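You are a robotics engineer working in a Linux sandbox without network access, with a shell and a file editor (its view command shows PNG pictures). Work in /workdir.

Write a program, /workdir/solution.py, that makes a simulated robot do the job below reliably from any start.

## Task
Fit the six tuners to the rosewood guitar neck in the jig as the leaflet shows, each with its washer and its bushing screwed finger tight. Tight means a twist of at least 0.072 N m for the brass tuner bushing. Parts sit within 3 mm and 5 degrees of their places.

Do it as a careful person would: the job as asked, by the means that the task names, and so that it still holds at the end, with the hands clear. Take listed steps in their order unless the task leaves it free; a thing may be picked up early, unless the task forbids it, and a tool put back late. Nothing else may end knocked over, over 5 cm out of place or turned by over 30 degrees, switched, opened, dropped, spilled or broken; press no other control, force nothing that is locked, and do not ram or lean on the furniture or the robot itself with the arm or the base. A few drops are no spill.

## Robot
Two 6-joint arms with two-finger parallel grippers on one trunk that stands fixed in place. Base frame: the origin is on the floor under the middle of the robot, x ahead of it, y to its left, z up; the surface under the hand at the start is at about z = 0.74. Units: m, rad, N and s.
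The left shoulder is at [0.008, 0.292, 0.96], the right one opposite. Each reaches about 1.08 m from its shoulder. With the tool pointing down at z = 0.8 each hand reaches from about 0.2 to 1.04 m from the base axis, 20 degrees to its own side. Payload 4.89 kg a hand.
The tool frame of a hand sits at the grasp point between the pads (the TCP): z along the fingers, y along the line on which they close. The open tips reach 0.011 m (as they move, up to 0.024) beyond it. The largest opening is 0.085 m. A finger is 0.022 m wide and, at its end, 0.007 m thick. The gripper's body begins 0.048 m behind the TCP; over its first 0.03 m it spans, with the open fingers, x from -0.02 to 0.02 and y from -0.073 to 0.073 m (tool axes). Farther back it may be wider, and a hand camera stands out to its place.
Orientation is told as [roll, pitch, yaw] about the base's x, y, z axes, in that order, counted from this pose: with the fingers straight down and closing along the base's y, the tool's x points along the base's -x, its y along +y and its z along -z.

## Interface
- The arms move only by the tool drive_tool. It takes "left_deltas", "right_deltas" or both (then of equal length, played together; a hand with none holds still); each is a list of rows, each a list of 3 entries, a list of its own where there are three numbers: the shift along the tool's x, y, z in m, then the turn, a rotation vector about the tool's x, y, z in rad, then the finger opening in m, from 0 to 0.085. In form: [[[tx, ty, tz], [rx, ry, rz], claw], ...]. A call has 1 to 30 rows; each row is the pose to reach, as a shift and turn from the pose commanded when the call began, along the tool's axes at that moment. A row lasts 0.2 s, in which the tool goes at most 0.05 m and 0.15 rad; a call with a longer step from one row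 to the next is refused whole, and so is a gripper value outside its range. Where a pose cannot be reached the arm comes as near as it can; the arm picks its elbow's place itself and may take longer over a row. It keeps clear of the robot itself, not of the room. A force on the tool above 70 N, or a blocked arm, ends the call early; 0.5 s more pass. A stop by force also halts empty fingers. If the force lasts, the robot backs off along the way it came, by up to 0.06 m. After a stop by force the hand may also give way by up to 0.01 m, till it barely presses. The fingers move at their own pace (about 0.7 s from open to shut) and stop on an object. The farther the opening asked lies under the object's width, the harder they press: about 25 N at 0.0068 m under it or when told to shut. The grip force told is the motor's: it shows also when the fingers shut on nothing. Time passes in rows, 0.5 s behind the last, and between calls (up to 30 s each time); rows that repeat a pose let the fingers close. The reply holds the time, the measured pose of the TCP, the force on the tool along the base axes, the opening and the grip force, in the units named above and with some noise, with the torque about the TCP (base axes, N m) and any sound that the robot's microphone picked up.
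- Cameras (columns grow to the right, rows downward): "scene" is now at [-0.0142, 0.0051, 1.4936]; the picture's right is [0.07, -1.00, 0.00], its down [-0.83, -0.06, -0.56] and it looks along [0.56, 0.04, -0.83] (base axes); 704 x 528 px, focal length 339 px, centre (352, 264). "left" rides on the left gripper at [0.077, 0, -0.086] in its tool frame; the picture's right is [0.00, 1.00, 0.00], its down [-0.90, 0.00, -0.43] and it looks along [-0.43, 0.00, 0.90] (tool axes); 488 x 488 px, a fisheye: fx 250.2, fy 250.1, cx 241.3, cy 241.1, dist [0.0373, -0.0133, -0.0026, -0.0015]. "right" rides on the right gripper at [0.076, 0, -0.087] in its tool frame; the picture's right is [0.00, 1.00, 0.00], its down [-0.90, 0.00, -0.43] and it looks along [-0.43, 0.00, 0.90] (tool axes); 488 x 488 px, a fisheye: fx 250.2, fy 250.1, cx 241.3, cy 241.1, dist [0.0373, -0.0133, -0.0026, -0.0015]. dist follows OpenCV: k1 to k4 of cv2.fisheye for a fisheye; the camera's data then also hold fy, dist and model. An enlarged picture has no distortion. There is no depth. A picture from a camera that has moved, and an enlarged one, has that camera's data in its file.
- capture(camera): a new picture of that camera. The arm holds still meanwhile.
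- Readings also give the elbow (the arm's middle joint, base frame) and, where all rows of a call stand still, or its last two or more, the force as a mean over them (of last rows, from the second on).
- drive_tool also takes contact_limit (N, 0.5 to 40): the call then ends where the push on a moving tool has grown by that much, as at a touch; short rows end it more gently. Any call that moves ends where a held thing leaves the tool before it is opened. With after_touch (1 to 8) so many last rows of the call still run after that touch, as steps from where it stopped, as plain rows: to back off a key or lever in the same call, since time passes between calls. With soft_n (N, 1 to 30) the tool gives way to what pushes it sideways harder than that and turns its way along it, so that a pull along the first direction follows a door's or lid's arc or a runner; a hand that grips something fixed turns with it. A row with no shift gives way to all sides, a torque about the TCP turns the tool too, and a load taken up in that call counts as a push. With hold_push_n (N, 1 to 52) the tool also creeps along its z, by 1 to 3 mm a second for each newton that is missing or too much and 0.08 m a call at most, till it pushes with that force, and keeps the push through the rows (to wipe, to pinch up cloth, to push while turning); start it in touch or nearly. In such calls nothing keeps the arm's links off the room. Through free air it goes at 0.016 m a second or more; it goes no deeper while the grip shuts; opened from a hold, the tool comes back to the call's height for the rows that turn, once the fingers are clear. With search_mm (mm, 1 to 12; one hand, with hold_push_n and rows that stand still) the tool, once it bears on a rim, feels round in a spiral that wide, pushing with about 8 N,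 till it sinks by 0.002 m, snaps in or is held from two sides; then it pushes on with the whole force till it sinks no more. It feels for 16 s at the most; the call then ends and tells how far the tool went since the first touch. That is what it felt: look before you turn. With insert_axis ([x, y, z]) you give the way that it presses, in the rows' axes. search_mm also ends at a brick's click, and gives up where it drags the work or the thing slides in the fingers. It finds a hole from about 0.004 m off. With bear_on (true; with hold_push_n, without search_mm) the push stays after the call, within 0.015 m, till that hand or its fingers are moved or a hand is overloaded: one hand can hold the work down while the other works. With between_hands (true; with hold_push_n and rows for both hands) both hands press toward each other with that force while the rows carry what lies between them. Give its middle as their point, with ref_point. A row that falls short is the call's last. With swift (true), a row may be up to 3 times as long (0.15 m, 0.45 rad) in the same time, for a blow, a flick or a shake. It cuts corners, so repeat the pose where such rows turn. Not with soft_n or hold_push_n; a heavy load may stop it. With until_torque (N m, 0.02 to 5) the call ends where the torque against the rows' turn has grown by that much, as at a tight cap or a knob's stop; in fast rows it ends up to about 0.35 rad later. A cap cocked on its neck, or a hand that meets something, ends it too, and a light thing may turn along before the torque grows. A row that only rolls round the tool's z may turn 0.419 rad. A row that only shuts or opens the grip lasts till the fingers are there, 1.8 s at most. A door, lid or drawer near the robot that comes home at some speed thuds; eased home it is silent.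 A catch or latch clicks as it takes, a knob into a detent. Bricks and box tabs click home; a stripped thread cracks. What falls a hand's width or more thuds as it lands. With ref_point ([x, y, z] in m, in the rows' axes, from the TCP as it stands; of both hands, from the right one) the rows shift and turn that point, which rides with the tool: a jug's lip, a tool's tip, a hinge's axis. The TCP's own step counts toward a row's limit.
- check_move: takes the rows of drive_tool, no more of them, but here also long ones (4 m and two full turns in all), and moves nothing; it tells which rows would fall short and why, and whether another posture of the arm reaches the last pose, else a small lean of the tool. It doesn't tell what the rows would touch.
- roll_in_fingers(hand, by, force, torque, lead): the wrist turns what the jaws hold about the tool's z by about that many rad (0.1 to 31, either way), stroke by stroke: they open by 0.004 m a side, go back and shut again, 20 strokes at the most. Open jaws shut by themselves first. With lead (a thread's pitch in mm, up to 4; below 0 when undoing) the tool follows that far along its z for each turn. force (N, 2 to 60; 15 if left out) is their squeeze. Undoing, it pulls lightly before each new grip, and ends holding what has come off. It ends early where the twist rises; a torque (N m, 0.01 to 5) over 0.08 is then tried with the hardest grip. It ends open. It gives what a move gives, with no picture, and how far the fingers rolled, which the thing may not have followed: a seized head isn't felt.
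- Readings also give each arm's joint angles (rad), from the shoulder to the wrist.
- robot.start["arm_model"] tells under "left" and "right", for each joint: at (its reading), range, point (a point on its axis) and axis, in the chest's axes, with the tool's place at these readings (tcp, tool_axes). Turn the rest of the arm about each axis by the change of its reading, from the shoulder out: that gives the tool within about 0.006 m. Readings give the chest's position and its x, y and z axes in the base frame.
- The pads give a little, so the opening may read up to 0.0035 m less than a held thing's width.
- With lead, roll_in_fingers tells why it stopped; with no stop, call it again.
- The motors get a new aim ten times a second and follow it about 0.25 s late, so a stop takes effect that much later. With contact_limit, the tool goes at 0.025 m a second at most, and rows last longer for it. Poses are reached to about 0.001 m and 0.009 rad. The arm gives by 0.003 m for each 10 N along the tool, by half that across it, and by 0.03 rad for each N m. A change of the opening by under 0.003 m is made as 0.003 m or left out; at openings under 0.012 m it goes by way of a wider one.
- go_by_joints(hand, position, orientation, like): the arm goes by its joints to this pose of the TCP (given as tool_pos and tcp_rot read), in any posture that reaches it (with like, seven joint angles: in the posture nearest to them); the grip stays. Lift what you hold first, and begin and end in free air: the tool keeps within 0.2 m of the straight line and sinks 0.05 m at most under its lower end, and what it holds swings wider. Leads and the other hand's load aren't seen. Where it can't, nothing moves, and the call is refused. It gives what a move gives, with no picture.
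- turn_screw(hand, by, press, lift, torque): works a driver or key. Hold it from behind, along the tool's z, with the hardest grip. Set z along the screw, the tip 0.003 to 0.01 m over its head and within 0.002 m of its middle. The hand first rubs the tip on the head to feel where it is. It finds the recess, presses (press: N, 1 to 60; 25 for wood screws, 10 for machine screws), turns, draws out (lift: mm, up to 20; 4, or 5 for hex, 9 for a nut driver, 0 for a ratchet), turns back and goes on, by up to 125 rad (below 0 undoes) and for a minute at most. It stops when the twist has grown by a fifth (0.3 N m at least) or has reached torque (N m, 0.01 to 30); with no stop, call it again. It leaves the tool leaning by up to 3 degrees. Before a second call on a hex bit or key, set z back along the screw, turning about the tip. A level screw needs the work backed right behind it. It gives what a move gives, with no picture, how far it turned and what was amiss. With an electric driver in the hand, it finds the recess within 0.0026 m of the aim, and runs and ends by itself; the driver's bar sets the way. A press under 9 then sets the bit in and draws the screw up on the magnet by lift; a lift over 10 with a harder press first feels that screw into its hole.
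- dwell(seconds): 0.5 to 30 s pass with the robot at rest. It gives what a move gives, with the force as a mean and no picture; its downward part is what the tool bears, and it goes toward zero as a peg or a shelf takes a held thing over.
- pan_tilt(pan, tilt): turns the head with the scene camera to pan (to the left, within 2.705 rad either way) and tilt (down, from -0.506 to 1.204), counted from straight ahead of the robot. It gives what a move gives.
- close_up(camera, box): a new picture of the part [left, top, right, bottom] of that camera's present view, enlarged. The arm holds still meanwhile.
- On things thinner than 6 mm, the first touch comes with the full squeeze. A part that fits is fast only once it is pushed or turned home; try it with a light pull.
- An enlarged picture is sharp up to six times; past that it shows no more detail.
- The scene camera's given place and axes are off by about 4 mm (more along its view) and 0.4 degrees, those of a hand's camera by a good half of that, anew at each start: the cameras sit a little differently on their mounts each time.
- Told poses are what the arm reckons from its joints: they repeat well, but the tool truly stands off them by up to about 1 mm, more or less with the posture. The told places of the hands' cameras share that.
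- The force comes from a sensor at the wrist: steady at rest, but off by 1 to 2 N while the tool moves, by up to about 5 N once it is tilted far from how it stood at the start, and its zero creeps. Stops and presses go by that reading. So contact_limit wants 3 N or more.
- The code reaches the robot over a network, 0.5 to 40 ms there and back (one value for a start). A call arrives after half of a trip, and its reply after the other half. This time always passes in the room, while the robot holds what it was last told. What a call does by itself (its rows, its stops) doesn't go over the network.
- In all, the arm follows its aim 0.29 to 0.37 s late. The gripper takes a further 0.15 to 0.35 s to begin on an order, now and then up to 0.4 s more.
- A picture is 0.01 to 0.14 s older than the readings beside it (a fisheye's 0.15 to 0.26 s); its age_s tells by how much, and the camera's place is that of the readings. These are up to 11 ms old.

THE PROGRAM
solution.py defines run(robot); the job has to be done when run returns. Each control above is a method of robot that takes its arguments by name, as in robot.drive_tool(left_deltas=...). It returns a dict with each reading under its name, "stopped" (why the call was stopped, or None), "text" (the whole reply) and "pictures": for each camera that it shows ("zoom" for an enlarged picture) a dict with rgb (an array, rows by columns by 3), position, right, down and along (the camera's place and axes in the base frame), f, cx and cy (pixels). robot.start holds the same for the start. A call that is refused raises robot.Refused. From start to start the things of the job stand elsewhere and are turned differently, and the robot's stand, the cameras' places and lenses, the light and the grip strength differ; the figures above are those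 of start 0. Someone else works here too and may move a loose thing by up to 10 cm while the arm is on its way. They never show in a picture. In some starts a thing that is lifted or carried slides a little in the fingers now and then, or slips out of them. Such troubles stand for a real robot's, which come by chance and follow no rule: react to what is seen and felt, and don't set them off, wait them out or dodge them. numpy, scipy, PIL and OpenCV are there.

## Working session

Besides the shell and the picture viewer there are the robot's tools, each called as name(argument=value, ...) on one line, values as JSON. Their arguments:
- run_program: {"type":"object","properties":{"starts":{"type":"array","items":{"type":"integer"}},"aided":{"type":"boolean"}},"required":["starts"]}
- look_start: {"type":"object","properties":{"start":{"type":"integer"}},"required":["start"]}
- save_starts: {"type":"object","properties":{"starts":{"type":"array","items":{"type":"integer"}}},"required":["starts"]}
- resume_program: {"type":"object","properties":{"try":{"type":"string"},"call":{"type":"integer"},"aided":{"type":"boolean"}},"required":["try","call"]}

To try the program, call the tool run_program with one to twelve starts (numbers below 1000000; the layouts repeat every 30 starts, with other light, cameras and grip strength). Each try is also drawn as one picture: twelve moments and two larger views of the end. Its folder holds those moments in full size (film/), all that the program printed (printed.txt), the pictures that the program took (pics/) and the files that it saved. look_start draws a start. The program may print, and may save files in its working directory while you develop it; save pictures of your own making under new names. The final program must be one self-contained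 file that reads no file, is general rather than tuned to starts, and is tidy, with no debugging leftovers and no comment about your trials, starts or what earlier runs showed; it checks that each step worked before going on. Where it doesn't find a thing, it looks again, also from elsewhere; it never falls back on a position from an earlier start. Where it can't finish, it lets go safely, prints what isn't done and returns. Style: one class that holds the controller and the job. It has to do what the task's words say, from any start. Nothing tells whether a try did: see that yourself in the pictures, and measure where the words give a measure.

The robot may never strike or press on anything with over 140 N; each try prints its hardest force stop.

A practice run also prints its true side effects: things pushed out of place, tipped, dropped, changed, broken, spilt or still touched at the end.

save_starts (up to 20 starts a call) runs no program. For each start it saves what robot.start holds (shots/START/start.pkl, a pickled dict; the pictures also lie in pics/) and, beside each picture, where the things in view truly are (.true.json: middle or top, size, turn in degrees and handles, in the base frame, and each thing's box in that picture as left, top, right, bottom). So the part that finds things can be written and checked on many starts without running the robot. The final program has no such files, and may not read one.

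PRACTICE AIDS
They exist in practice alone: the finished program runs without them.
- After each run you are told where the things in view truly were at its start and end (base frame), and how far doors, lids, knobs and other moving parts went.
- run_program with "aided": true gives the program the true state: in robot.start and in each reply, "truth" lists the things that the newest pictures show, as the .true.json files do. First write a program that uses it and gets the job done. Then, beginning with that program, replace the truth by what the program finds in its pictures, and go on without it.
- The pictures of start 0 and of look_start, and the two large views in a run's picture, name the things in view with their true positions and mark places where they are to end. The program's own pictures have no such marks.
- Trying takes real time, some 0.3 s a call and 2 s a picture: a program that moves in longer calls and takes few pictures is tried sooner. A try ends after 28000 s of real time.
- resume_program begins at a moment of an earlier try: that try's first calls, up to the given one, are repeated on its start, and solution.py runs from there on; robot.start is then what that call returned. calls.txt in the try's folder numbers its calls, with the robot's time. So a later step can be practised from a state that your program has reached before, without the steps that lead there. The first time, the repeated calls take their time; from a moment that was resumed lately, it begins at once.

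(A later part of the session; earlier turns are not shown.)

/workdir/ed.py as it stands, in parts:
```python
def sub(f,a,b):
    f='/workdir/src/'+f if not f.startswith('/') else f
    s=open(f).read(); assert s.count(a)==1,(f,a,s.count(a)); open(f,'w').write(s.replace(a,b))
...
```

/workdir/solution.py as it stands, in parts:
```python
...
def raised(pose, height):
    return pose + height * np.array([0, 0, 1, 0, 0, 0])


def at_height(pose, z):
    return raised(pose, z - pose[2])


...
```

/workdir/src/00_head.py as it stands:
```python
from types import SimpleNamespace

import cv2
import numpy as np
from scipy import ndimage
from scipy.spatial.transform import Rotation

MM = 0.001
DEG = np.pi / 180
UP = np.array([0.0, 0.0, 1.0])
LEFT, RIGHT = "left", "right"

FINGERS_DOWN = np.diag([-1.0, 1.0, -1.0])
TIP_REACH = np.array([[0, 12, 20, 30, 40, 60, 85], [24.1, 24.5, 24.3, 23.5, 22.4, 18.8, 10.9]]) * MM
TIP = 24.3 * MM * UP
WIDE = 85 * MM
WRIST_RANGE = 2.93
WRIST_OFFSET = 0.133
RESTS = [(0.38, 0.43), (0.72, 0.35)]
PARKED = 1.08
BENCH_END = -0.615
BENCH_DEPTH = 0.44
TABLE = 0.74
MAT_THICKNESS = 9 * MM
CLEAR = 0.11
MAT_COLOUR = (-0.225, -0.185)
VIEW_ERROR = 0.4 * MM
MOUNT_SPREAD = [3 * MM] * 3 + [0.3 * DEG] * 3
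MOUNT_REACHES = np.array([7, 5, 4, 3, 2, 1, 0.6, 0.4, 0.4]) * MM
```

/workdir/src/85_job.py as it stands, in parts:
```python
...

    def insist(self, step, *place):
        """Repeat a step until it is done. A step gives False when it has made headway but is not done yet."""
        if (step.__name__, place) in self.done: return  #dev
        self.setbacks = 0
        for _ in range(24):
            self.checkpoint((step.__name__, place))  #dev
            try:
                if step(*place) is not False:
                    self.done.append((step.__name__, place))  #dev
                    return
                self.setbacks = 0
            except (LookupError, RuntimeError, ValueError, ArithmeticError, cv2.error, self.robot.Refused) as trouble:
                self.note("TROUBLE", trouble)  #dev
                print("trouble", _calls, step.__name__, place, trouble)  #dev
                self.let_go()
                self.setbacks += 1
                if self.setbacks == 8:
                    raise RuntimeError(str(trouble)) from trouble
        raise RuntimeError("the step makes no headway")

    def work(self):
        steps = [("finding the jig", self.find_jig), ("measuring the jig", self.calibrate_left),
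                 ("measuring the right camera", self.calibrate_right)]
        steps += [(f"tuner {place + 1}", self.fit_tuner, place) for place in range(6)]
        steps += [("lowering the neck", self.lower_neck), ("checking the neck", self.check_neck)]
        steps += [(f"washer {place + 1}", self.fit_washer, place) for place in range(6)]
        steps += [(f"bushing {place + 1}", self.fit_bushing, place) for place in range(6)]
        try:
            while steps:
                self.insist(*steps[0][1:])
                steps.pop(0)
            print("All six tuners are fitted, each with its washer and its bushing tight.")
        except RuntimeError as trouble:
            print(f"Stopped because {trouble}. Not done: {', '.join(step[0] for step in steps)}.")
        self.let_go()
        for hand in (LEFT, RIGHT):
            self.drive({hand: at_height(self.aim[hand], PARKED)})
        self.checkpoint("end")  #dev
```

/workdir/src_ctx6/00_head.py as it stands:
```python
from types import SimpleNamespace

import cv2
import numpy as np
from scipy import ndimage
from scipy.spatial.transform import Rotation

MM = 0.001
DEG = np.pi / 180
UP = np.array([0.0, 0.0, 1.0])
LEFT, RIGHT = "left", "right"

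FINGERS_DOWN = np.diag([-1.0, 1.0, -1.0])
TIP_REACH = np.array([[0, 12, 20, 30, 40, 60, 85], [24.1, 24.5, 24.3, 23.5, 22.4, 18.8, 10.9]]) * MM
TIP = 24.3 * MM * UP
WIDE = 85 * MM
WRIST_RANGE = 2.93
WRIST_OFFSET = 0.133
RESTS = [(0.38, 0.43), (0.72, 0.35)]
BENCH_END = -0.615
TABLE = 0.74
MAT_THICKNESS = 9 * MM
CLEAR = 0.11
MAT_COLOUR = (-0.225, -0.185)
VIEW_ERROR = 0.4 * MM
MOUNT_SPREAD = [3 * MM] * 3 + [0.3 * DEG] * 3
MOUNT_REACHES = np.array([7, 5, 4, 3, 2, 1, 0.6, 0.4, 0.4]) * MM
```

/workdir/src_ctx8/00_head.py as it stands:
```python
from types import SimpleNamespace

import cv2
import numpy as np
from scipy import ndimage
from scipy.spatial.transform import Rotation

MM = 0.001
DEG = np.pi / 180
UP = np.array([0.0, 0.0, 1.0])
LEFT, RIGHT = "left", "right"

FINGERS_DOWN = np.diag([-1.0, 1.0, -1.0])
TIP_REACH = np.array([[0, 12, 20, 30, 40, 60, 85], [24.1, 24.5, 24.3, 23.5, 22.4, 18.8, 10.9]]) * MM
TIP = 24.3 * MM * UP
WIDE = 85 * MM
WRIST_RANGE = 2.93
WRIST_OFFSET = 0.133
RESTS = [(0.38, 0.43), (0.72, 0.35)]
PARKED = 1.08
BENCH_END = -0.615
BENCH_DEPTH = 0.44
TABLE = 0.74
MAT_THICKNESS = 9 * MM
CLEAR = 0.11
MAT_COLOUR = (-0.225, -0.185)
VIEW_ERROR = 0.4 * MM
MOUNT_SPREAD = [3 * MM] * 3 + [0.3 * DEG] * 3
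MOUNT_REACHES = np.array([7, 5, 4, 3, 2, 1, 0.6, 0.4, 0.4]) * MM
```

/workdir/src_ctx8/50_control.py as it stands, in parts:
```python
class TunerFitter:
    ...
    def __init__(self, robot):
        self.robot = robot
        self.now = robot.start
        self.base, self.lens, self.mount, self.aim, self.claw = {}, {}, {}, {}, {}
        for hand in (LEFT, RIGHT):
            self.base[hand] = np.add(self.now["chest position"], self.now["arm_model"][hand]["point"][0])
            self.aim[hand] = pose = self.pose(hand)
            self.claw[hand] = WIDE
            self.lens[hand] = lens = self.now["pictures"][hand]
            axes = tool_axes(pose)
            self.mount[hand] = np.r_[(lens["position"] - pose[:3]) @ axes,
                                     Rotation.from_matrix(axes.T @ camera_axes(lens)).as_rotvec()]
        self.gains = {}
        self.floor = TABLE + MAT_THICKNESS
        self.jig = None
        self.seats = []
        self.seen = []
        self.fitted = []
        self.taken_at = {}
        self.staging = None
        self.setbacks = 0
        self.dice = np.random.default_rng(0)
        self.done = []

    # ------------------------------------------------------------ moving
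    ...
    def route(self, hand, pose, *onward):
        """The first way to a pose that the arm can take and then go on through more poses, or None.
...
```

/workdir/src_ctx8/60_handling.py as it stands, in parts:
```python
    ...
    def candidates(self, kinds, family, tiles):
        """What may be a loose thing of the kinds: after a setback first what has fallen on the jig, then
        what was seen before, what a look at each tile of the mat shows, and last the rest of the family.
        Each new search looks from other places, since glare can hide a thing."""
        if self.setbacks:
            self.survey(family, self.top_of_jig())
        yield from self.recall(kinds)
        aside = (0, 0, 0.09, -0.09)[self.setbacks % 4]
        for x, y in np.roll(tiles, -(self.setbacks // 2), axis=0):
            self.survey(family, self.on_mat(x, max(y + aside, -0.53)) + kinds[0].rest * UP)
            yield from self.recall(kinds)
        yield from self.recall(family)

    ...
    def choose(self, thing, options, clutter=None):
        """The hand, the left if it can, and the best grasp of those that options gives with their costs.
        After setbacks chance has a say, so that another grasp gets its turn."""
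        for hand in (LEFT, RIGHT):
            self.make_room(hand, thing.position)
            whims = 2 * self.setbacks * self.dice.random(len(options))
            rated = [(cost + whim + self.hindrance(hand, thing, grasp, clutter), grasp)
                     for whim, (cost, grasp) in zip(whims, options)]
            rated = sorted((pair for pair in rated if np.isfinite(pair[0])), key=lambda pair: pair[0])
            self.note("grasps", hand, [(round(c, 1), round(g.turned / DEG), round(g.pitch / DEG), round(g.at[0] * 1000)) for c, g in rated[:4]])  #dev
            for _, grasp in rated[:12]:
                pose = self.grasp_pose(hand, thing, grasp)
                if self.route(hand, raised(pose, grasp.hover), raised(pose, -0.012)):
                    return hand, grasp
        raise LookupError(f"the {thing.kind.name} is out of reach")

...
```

```bash
cd /workdir && cat ed.py && python3 - <<'EOF'
from ed import *
sub('src/60_handling.py','''                if self.route(hand, raised(pose, grasp.hover), raised(pose, -0.012)):
''','''                down_and_up = raised(pose, -0.012), at_height(pose, self.floor + CLEAR + 0.02)
                if self.route(hand, raised(pose, grasp.hover), *down_and_up):
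''')
sub('src/60_handling.py','aside = (0, 0, 0.09, -0.09)[self.setbacks % 4]','aside = (0, -0.06, 0.09, -0.11)[self.setbacks % 4]')
sub('src/50_control.py','        self.done = []\n','        self.done = []  #dev\n')
sub('src/85_job.py','    def insist(self, step, *place):','    def insist(self, name, step, *place):')
sub('src/85_job.py','''                print("trouble", _calls, step.__name__, place, trouble)  #dev
''','''                print(f"Setback with {name}: {trouble}.")
''')
sub('src/85_job.py','self.insist(*steps[0][1:])','self.insist(*steps[0])')
sub('src/00_head.py','from types import SimpleNamespace\n','''"""Fits six tuners to a guitar neck: the tuners go into the jig's pockets, both hands lower the neck over
their posts, and each post gets its washer and then its bushing, screwed finger tight."""
from types import SimpleNamespace
''')
EOF
cat src/85_job.py | sed -n 18,56p; python3 build.py final && python3 lint.py; grep -n "#dev\|note(\|checkpoint\|_calls\|open(\|print(" solution.py; grep -n "#" solution.py
```

```text
def sub(f,a,b):
    f='/workdir/src/'+f if not f.startswith('/') else f
    s=open(f).read(); assert s.count(a)==1,(f,a,s.count(a)); open(f,'w').write(s.replace(a,b))
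def cut(f,a,b,new):
    f='/workdir/src/'+f; s=open(f).read(); assert s.count(a)==1,(f,a,s.count(a)); i=s.index(a); j=s.index(b,i) if b else len(s)
    open(f,'w').write(s[:i]+new+s[j:])
    def insist(self, step, *place):
        """Repeat a step until it is done. A step gives False when it has made headway but is not done yet."""
        if (step.__name__, place) in self.done: return  #dev
        self.setbacks = 0
        for _ in range(24):
            self.checkpoint((step.__name__, place))  #dev
            try:
                if step(*place) is not False:
                    self.done.append((step.__name__, place))  #dev
                    return
                self.setbacks = 0
            except (LookupError, RuntimeError, ValueError, ArithmeticError, cv2.error, self.robot.Refused) as trouble:
                self.note("TROUBLE", trouble)  #dev
                print("trouble", _calls, step.__name__, place, trouble)  #dev
                self.let_go()
                self.setbacks += 1
                if self.setbacks == 8:
                    raise RuntimeError(str(trouble)) from trouble
        raise RuntimeError("the step makes no headway")

    def work(self):
        steps = [("finding the jig", self.find_jig), ("measuring the jig", self.calibrate_left),
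                 ("measuring the right camera", self.calibrate_right)]
        steps += [(f"tuner {place + 1}", self.fit_tuner, place) for place in range(6)]
        steps += [("lowering the neck", self.lower_neck), ("checking the neck", self.check_neck)]
        steps += [(f"washer {place + 1}", self.fit_washer, place) for place in range(6)]
        steps += [(f"bushing {place + 1}", self.fit_bushing, place) for place in range(6)]
        try:
            while steps:
                self.insist(*steps[0][1:])
                steps.pop(0)
            print("All six tuners are fitted, each with its washer and its bushing tight.")
        except RuntimeError as trouble:
            print(f"Stopped because {trouble}. Not done: {', '.join(step[0] for step in steps)}.")
        self.let_go()
        for hand in (LEFT, RIGHT):
            self.drive({hand: at_height(self.aim[hand], PARKED)})
        self.checkpoint("end")  #dev
1410 lines
unused: []
long: []
1401:            print("All six tuners are fitted, each with its washer and its bushing tight.")
1403:            print(f"Stopped because {trouble}. Not done: {', '.join(step[0] for step in steps)}.")
30:# ---------------------------------------------------------------- geometry
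101:# ---------------------------------------------------------------- vision
400:# ---------------------------------------------------------------- the parts
556:    # ------------------------------------------------------------ moving
702:    # ------------------------------------------------------------ looking
751:    # ------------------------------------------------------------ getting ready
821:    # ------------------------------------------------------------ finding, taking and putting
1064:    # ------------------------------------------------------------ the tuners
1121:    # ------------------------------------------------------------ the neck
1196:    # ------------------------------------------------------------ the washers
1238:    # ------------------------------------------------------------ the bushings
1359:    # ------------------------------------------------------------ the jobTraceback (most recent call last):
  File "<stdin>", line 2, in <module>
  File "/workdir/ed.py", line 3, in sub
    s=open(f).read(); assert s.count(a)==1,(f,a,s.count(a)); open(f,'w').write(s.replace(a,b))
      ~~~~^^^
FileNotFoundError: [Errno 2] No such file or directory: '/workdir/src/src/60_handling.py'
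```

```bash
cd /workdir && python3 - <<'EOF'
from ed import *
sub('60_handling.py','''                if self.route(hand, raised(pose, grasp.hover), raised(pose, -0.012)):
''','''                down_and_up = raised(pose, -0.012), at_height(pose, self.floor + CLEAR + 0.02)
                if self.route(hand, raised(pose, grasp.hover), *down_and_up):
''')
sub('60_handling.py','aside = (0, 0, 0.09, -0.09)[self.setbacks % 4]','aside = (0, -0.06, 0.09, -0.11)[self.setbacks % 4]')
sub('50_control.py','        self.done = []\n','        self.done = []  #dev\n')
sub('85_job.py','    def insist(self, step, *place):','    def insist(self, name, step, *place):')
sub('85_job.py','''                print("trouble", _calls, step.__name__, place, trouble)  #dev
''','''                print(f"Setback with {name}: {trouble}.")
''')
sub('85_job.py','self.insist(*steps[0][1:])','self.insist(*steps[0])')
sub('00_head.py','from types import SimpleNamespace\n','''"""Fits six tuners to a guitar neck: the tuners go into the jig's pockets, both hands lower the neck over
their posts, and each post gets its washer and then its bushing, screwed finger tight."""
from types import SimpleNamespace
''')
EOF
python3 build.py final && python3 lint.py; grep -n "#dev\|note(\|checkpoint\|_calls\|open(\|print(\|done" solution.py; sed -n 26,36p solution.py; sed -n 398,404p solution.py; cat leant.py | head -40; ls runs/036_start169; head -c 1500 runs/036_start169/calls.txt
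```

```text
1413 lines
unused: []
long: []
1378:        """Repeat a step until it is done. A step gives False when it has made headway but is not done yet."""
1386:                print(f"Setback with {name}: {trouble}.")
1404:            print("All six tuners are fitted, each with its washer and its bushing tight.")
1406:            print(f"Stopped because {trouble}. Not done: {', '.join(step[0] for step in steps)}.")
MAT_THICKNESS = 9 * MM
CLEAR = 0.11
MAT_COLOUR = (-0.225, -0.185)
VIEW_ERROR = 0.4 * MM
MOUNT_SPREAD = [3 * MM] * 3 + [0.3 * DEG] * 3
MOUNT_REACHES = np.array([7, 5, 4, 3, 2, 1, 0.6, 0.4, 0.4]) * MM
# ---------------------------------------------------------------- geometry

def turn(yaw=0.0, pitch=0.0, roll=0.0):
    return Rotation.from_euler("ZYX", [yaw, pitch, roll]).as_matrix()

def point_of(thing, point):
    return thing.position + thing.axes @ point


# ---------------------------------------------------------------- the parts

def finger_pads(opening):
import sys,glob,re,collections
for run in sys.argv[1:]:
  for f in sorted(glob.glob(f'runs/{int(run):03d}_start*/trace.txt')):
    L=[l for l in open(f) if re.match(r'\d+ [\d.]+ ',l)]
    pose={'l':None,'r':None}; groups=[]
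    for l in L:
        for h,p in re.findall(r' ([lr]) \[([^\]]*)\]',l): pose[h]=np=[round(float(x)) for x in p.split()]
        m=re.findall(r'the (\w+ [\w ]+?) (?:leant|struck|rammed|hit)[^,]*, up to (\d+) N',l)
        if m:
            n=int(l.split()[0])
            if groups and n-groups[-1][1]<12 and groups[-1][2]==m[0][0]: groups[-1][1]=n; groups[-1][3]=max(groups[-1][3],int(m[0][1]))
            else: groups.append([n,n,m[0][0],int(m[0][1]),dict(pose)])
    for g in groups: print(f.split('/')[1],*g)
calls.txt
dbg
film
film.png
pics
printed.txt
solution.py
trace.txt
1 0.1 s check_move
2 3.3 s drive_tool
3 3.3 s check_move
4 5.0 s drive_tool
5 6.0 s pan_tilt
6 6.1 s capture
7 6.2 s check_move
8 6.3 s check_move
9 9.7 s drive_tool
10 9.7 s close_up
11 9.8 s check_move
12 11.9 s drive_tool
13 13.3 s drive_tool
14 13.3 s close_up
15 13.4 s check_move
16 14.2 s drive_tool
17 15.3 s drive_tool
18 16.7 s drive_tool
19 16.8 s close_up
20 16.8 s check_move
21 17.7 s drive_tool
22 22.3 s drive_tool
23 23.6 s drive_tool
24 25.0 s drive_tool
25 25.0 s close_up
26 25.1 s check_move
27 25.9 s drive_tool
28 27.0 s drive_tool
29 28.4 s drive_tool
30 28.4 s close_up
31 28.5 s check_move
32 29.4 s drive_tool
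33 32.4 s drive_tool
34 33.9 s drive_tool
35 33.9 s close_up
36 33.9 s check_move
37 34.8 s drive_tool
38 35.8 s drive_tool
39 37.3 s drive_tool
40 37.3 s close_up
41 39.0 s drive_tool
42 40.2 s drive_tool
43 44.9 s drive_tool
44 47.9 s drive_tool
45 48.7 s drive_tool
46 49.0 s check_move
47 49.8 s drive_tool
48 53.1 s drive_tool
49 53.1 s check_move
50 55.5 s drive_tool
51 57.0 s drive_tool
52 58.6 s drive_tool
53 59.9 s drive_tool
54 59.9 s close_up
55 61.8 s drive_tool
56 63.0 s drive_tool
57 63.0 s close_up
58 63.1 s check_move
59 64.0 s drive_tool
60 67.0 s drive_tool
61 67.1 s check_move
62 67.1 s check_move
63 69.8 s drive_tool
64 69.8 s close_up
65 70.4 s check_move
66 70.4 s check_move
67 72.5 s drive_tool
68 72.5 s close_up
69 73.2 s check_move
70 73.3 s check_move
71 76.9 s drive_tool
72 78.5 s drive_tool
73 78.6 s close_up
74 80.1 s drive_
```

```bash
cd /workdir && printf '\n\n' >> src/00_head.py && python3 - <<'EOF'
from ed import *
sub('85_job.py','        except RuntimeError as trouble:\n            print(f"Stopped','        except (RuntimeError, self.robot.Refused) as trouble:\n            print(f"Stopped')
EOF
python3 build.py final && python3 lint.py && sed -n 28,38p solution.py && sed -n '/------ the job/,$p' solution.py && python3 -m pyflakes solution.py 2>&1 | head; python3 -c "
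import solution; print('import ok')"; cp solution.py final_a.py
```

```text
1415 lines
unused: []
long: []
MAT_COLOUR = (-0.225, -0.185)
VIEW_ERROR = 0.4 * MM
MOUNT_SPREAD = [3 * MM] * 3 + [0.3 * DEG] * 3
MOUNT_REACHES = np.array([7, 5, 4, 3, 2, 1, 0.6, 0.4, 0.4]) * MM


# ---------------------------------------------------------------- geometry

def turn(yaw=0.0, pitch=0.0, roll=0.0):
    return Rotation.from_euler("ZYX", [yaw, pitch, roll]).as_matrix()

    # ------------------------------------------------------------ the job

    def let_go(self):
        """Put back what the hands still hold, open them and lift them clear."""
        shut = [hand for hand in (LEFT, RIGHT) if self.claw[hand] == 0]
        holding = [hand for hand in self.taken_at if self.width(hand) > 3 * MM]
        if any(np.linalg.norm(self.aim[hand] - self.taken_at[hand]) > 3 * MM for hand in holding):
            for poses in (self.aim, self.taken_at):
                self.drive({hand: at_height(poses[hand], self.floor + CLEAR) for hand in holding}, step=0.02)
            self.drive({hand: self.taken_at[hand] for hand in holding}, step=2 * MM, contact_limit=3)
        if shut:
            self.set_claw({hand: min(max(self.width(hand) + 10 * MM, 22 * MM), WIDE) for hand in shut})
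        for hand, aim in list(self.aim.items()):
            if aim[2] < self.floor + 0.1:
                self.drive({hand: at_height(aim, self.floor + CLEAR)}, step=0.02)

    def insist(self, name, step, *place):
        """Repeat a step until it is done. A step gives False when it has made headway but is not done yet."""
        self.setbacks = 0
        for _ in range(24):
            try:
                if step(*place) is not False:
                    return
                self.setbacks = 0
            except (LookupError, RuntimeError, ValueError, ArithmeticError, cv2.error, self.robot.Refused) as trouble:
                print(f"Setback with {name}: {trouble}.")
                self.let_go()
                self.setbacks += 1
                if self.setbacks == 8:
                    raise RuntimeError(str(trouble)) from trouble
        raise RuntimeError("the step makes no headway")

    def work(self):
        steps = [("finding the jig", self.find_jig), ("measuring the jig", self.calibrate_left),
                 ("measuring the right camera", self.calibrate_right)]
        steps += [(f"tuner {place + 1}", self.fit_tuner, place) for place in range(6)]
        steps += [("lowering the neck", self.lower_neck), ("checking the neck", self.check_neck)]
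        steps += [(f"washer {place + 1}", self.fit_washer, place) for place in range(6)]
        steps += [(f"bushing {place + 1}", self.fit_bushing, place) for place in range(6)]
        try:
            while steps:
                self.insist(*steps[0])
                steps.pop(0)
            print("All six tuners are fitted, each with its washer and its bushing tight.")
        except (RuntimeError, self.robot.Refused) as trouble:
            print(f"Stopped because {trouble}. Not done: {', '.join(step[0] for step in steps)}.")
        self.let_go()
        for hand in (LEFT, RIGHT):
            self.drive({hand: at_height(self.aim[hand], PARKED)})


def run(robot):
    TunerFitter(robot).work()
python3.13: No module named pyflakes
import ok
```

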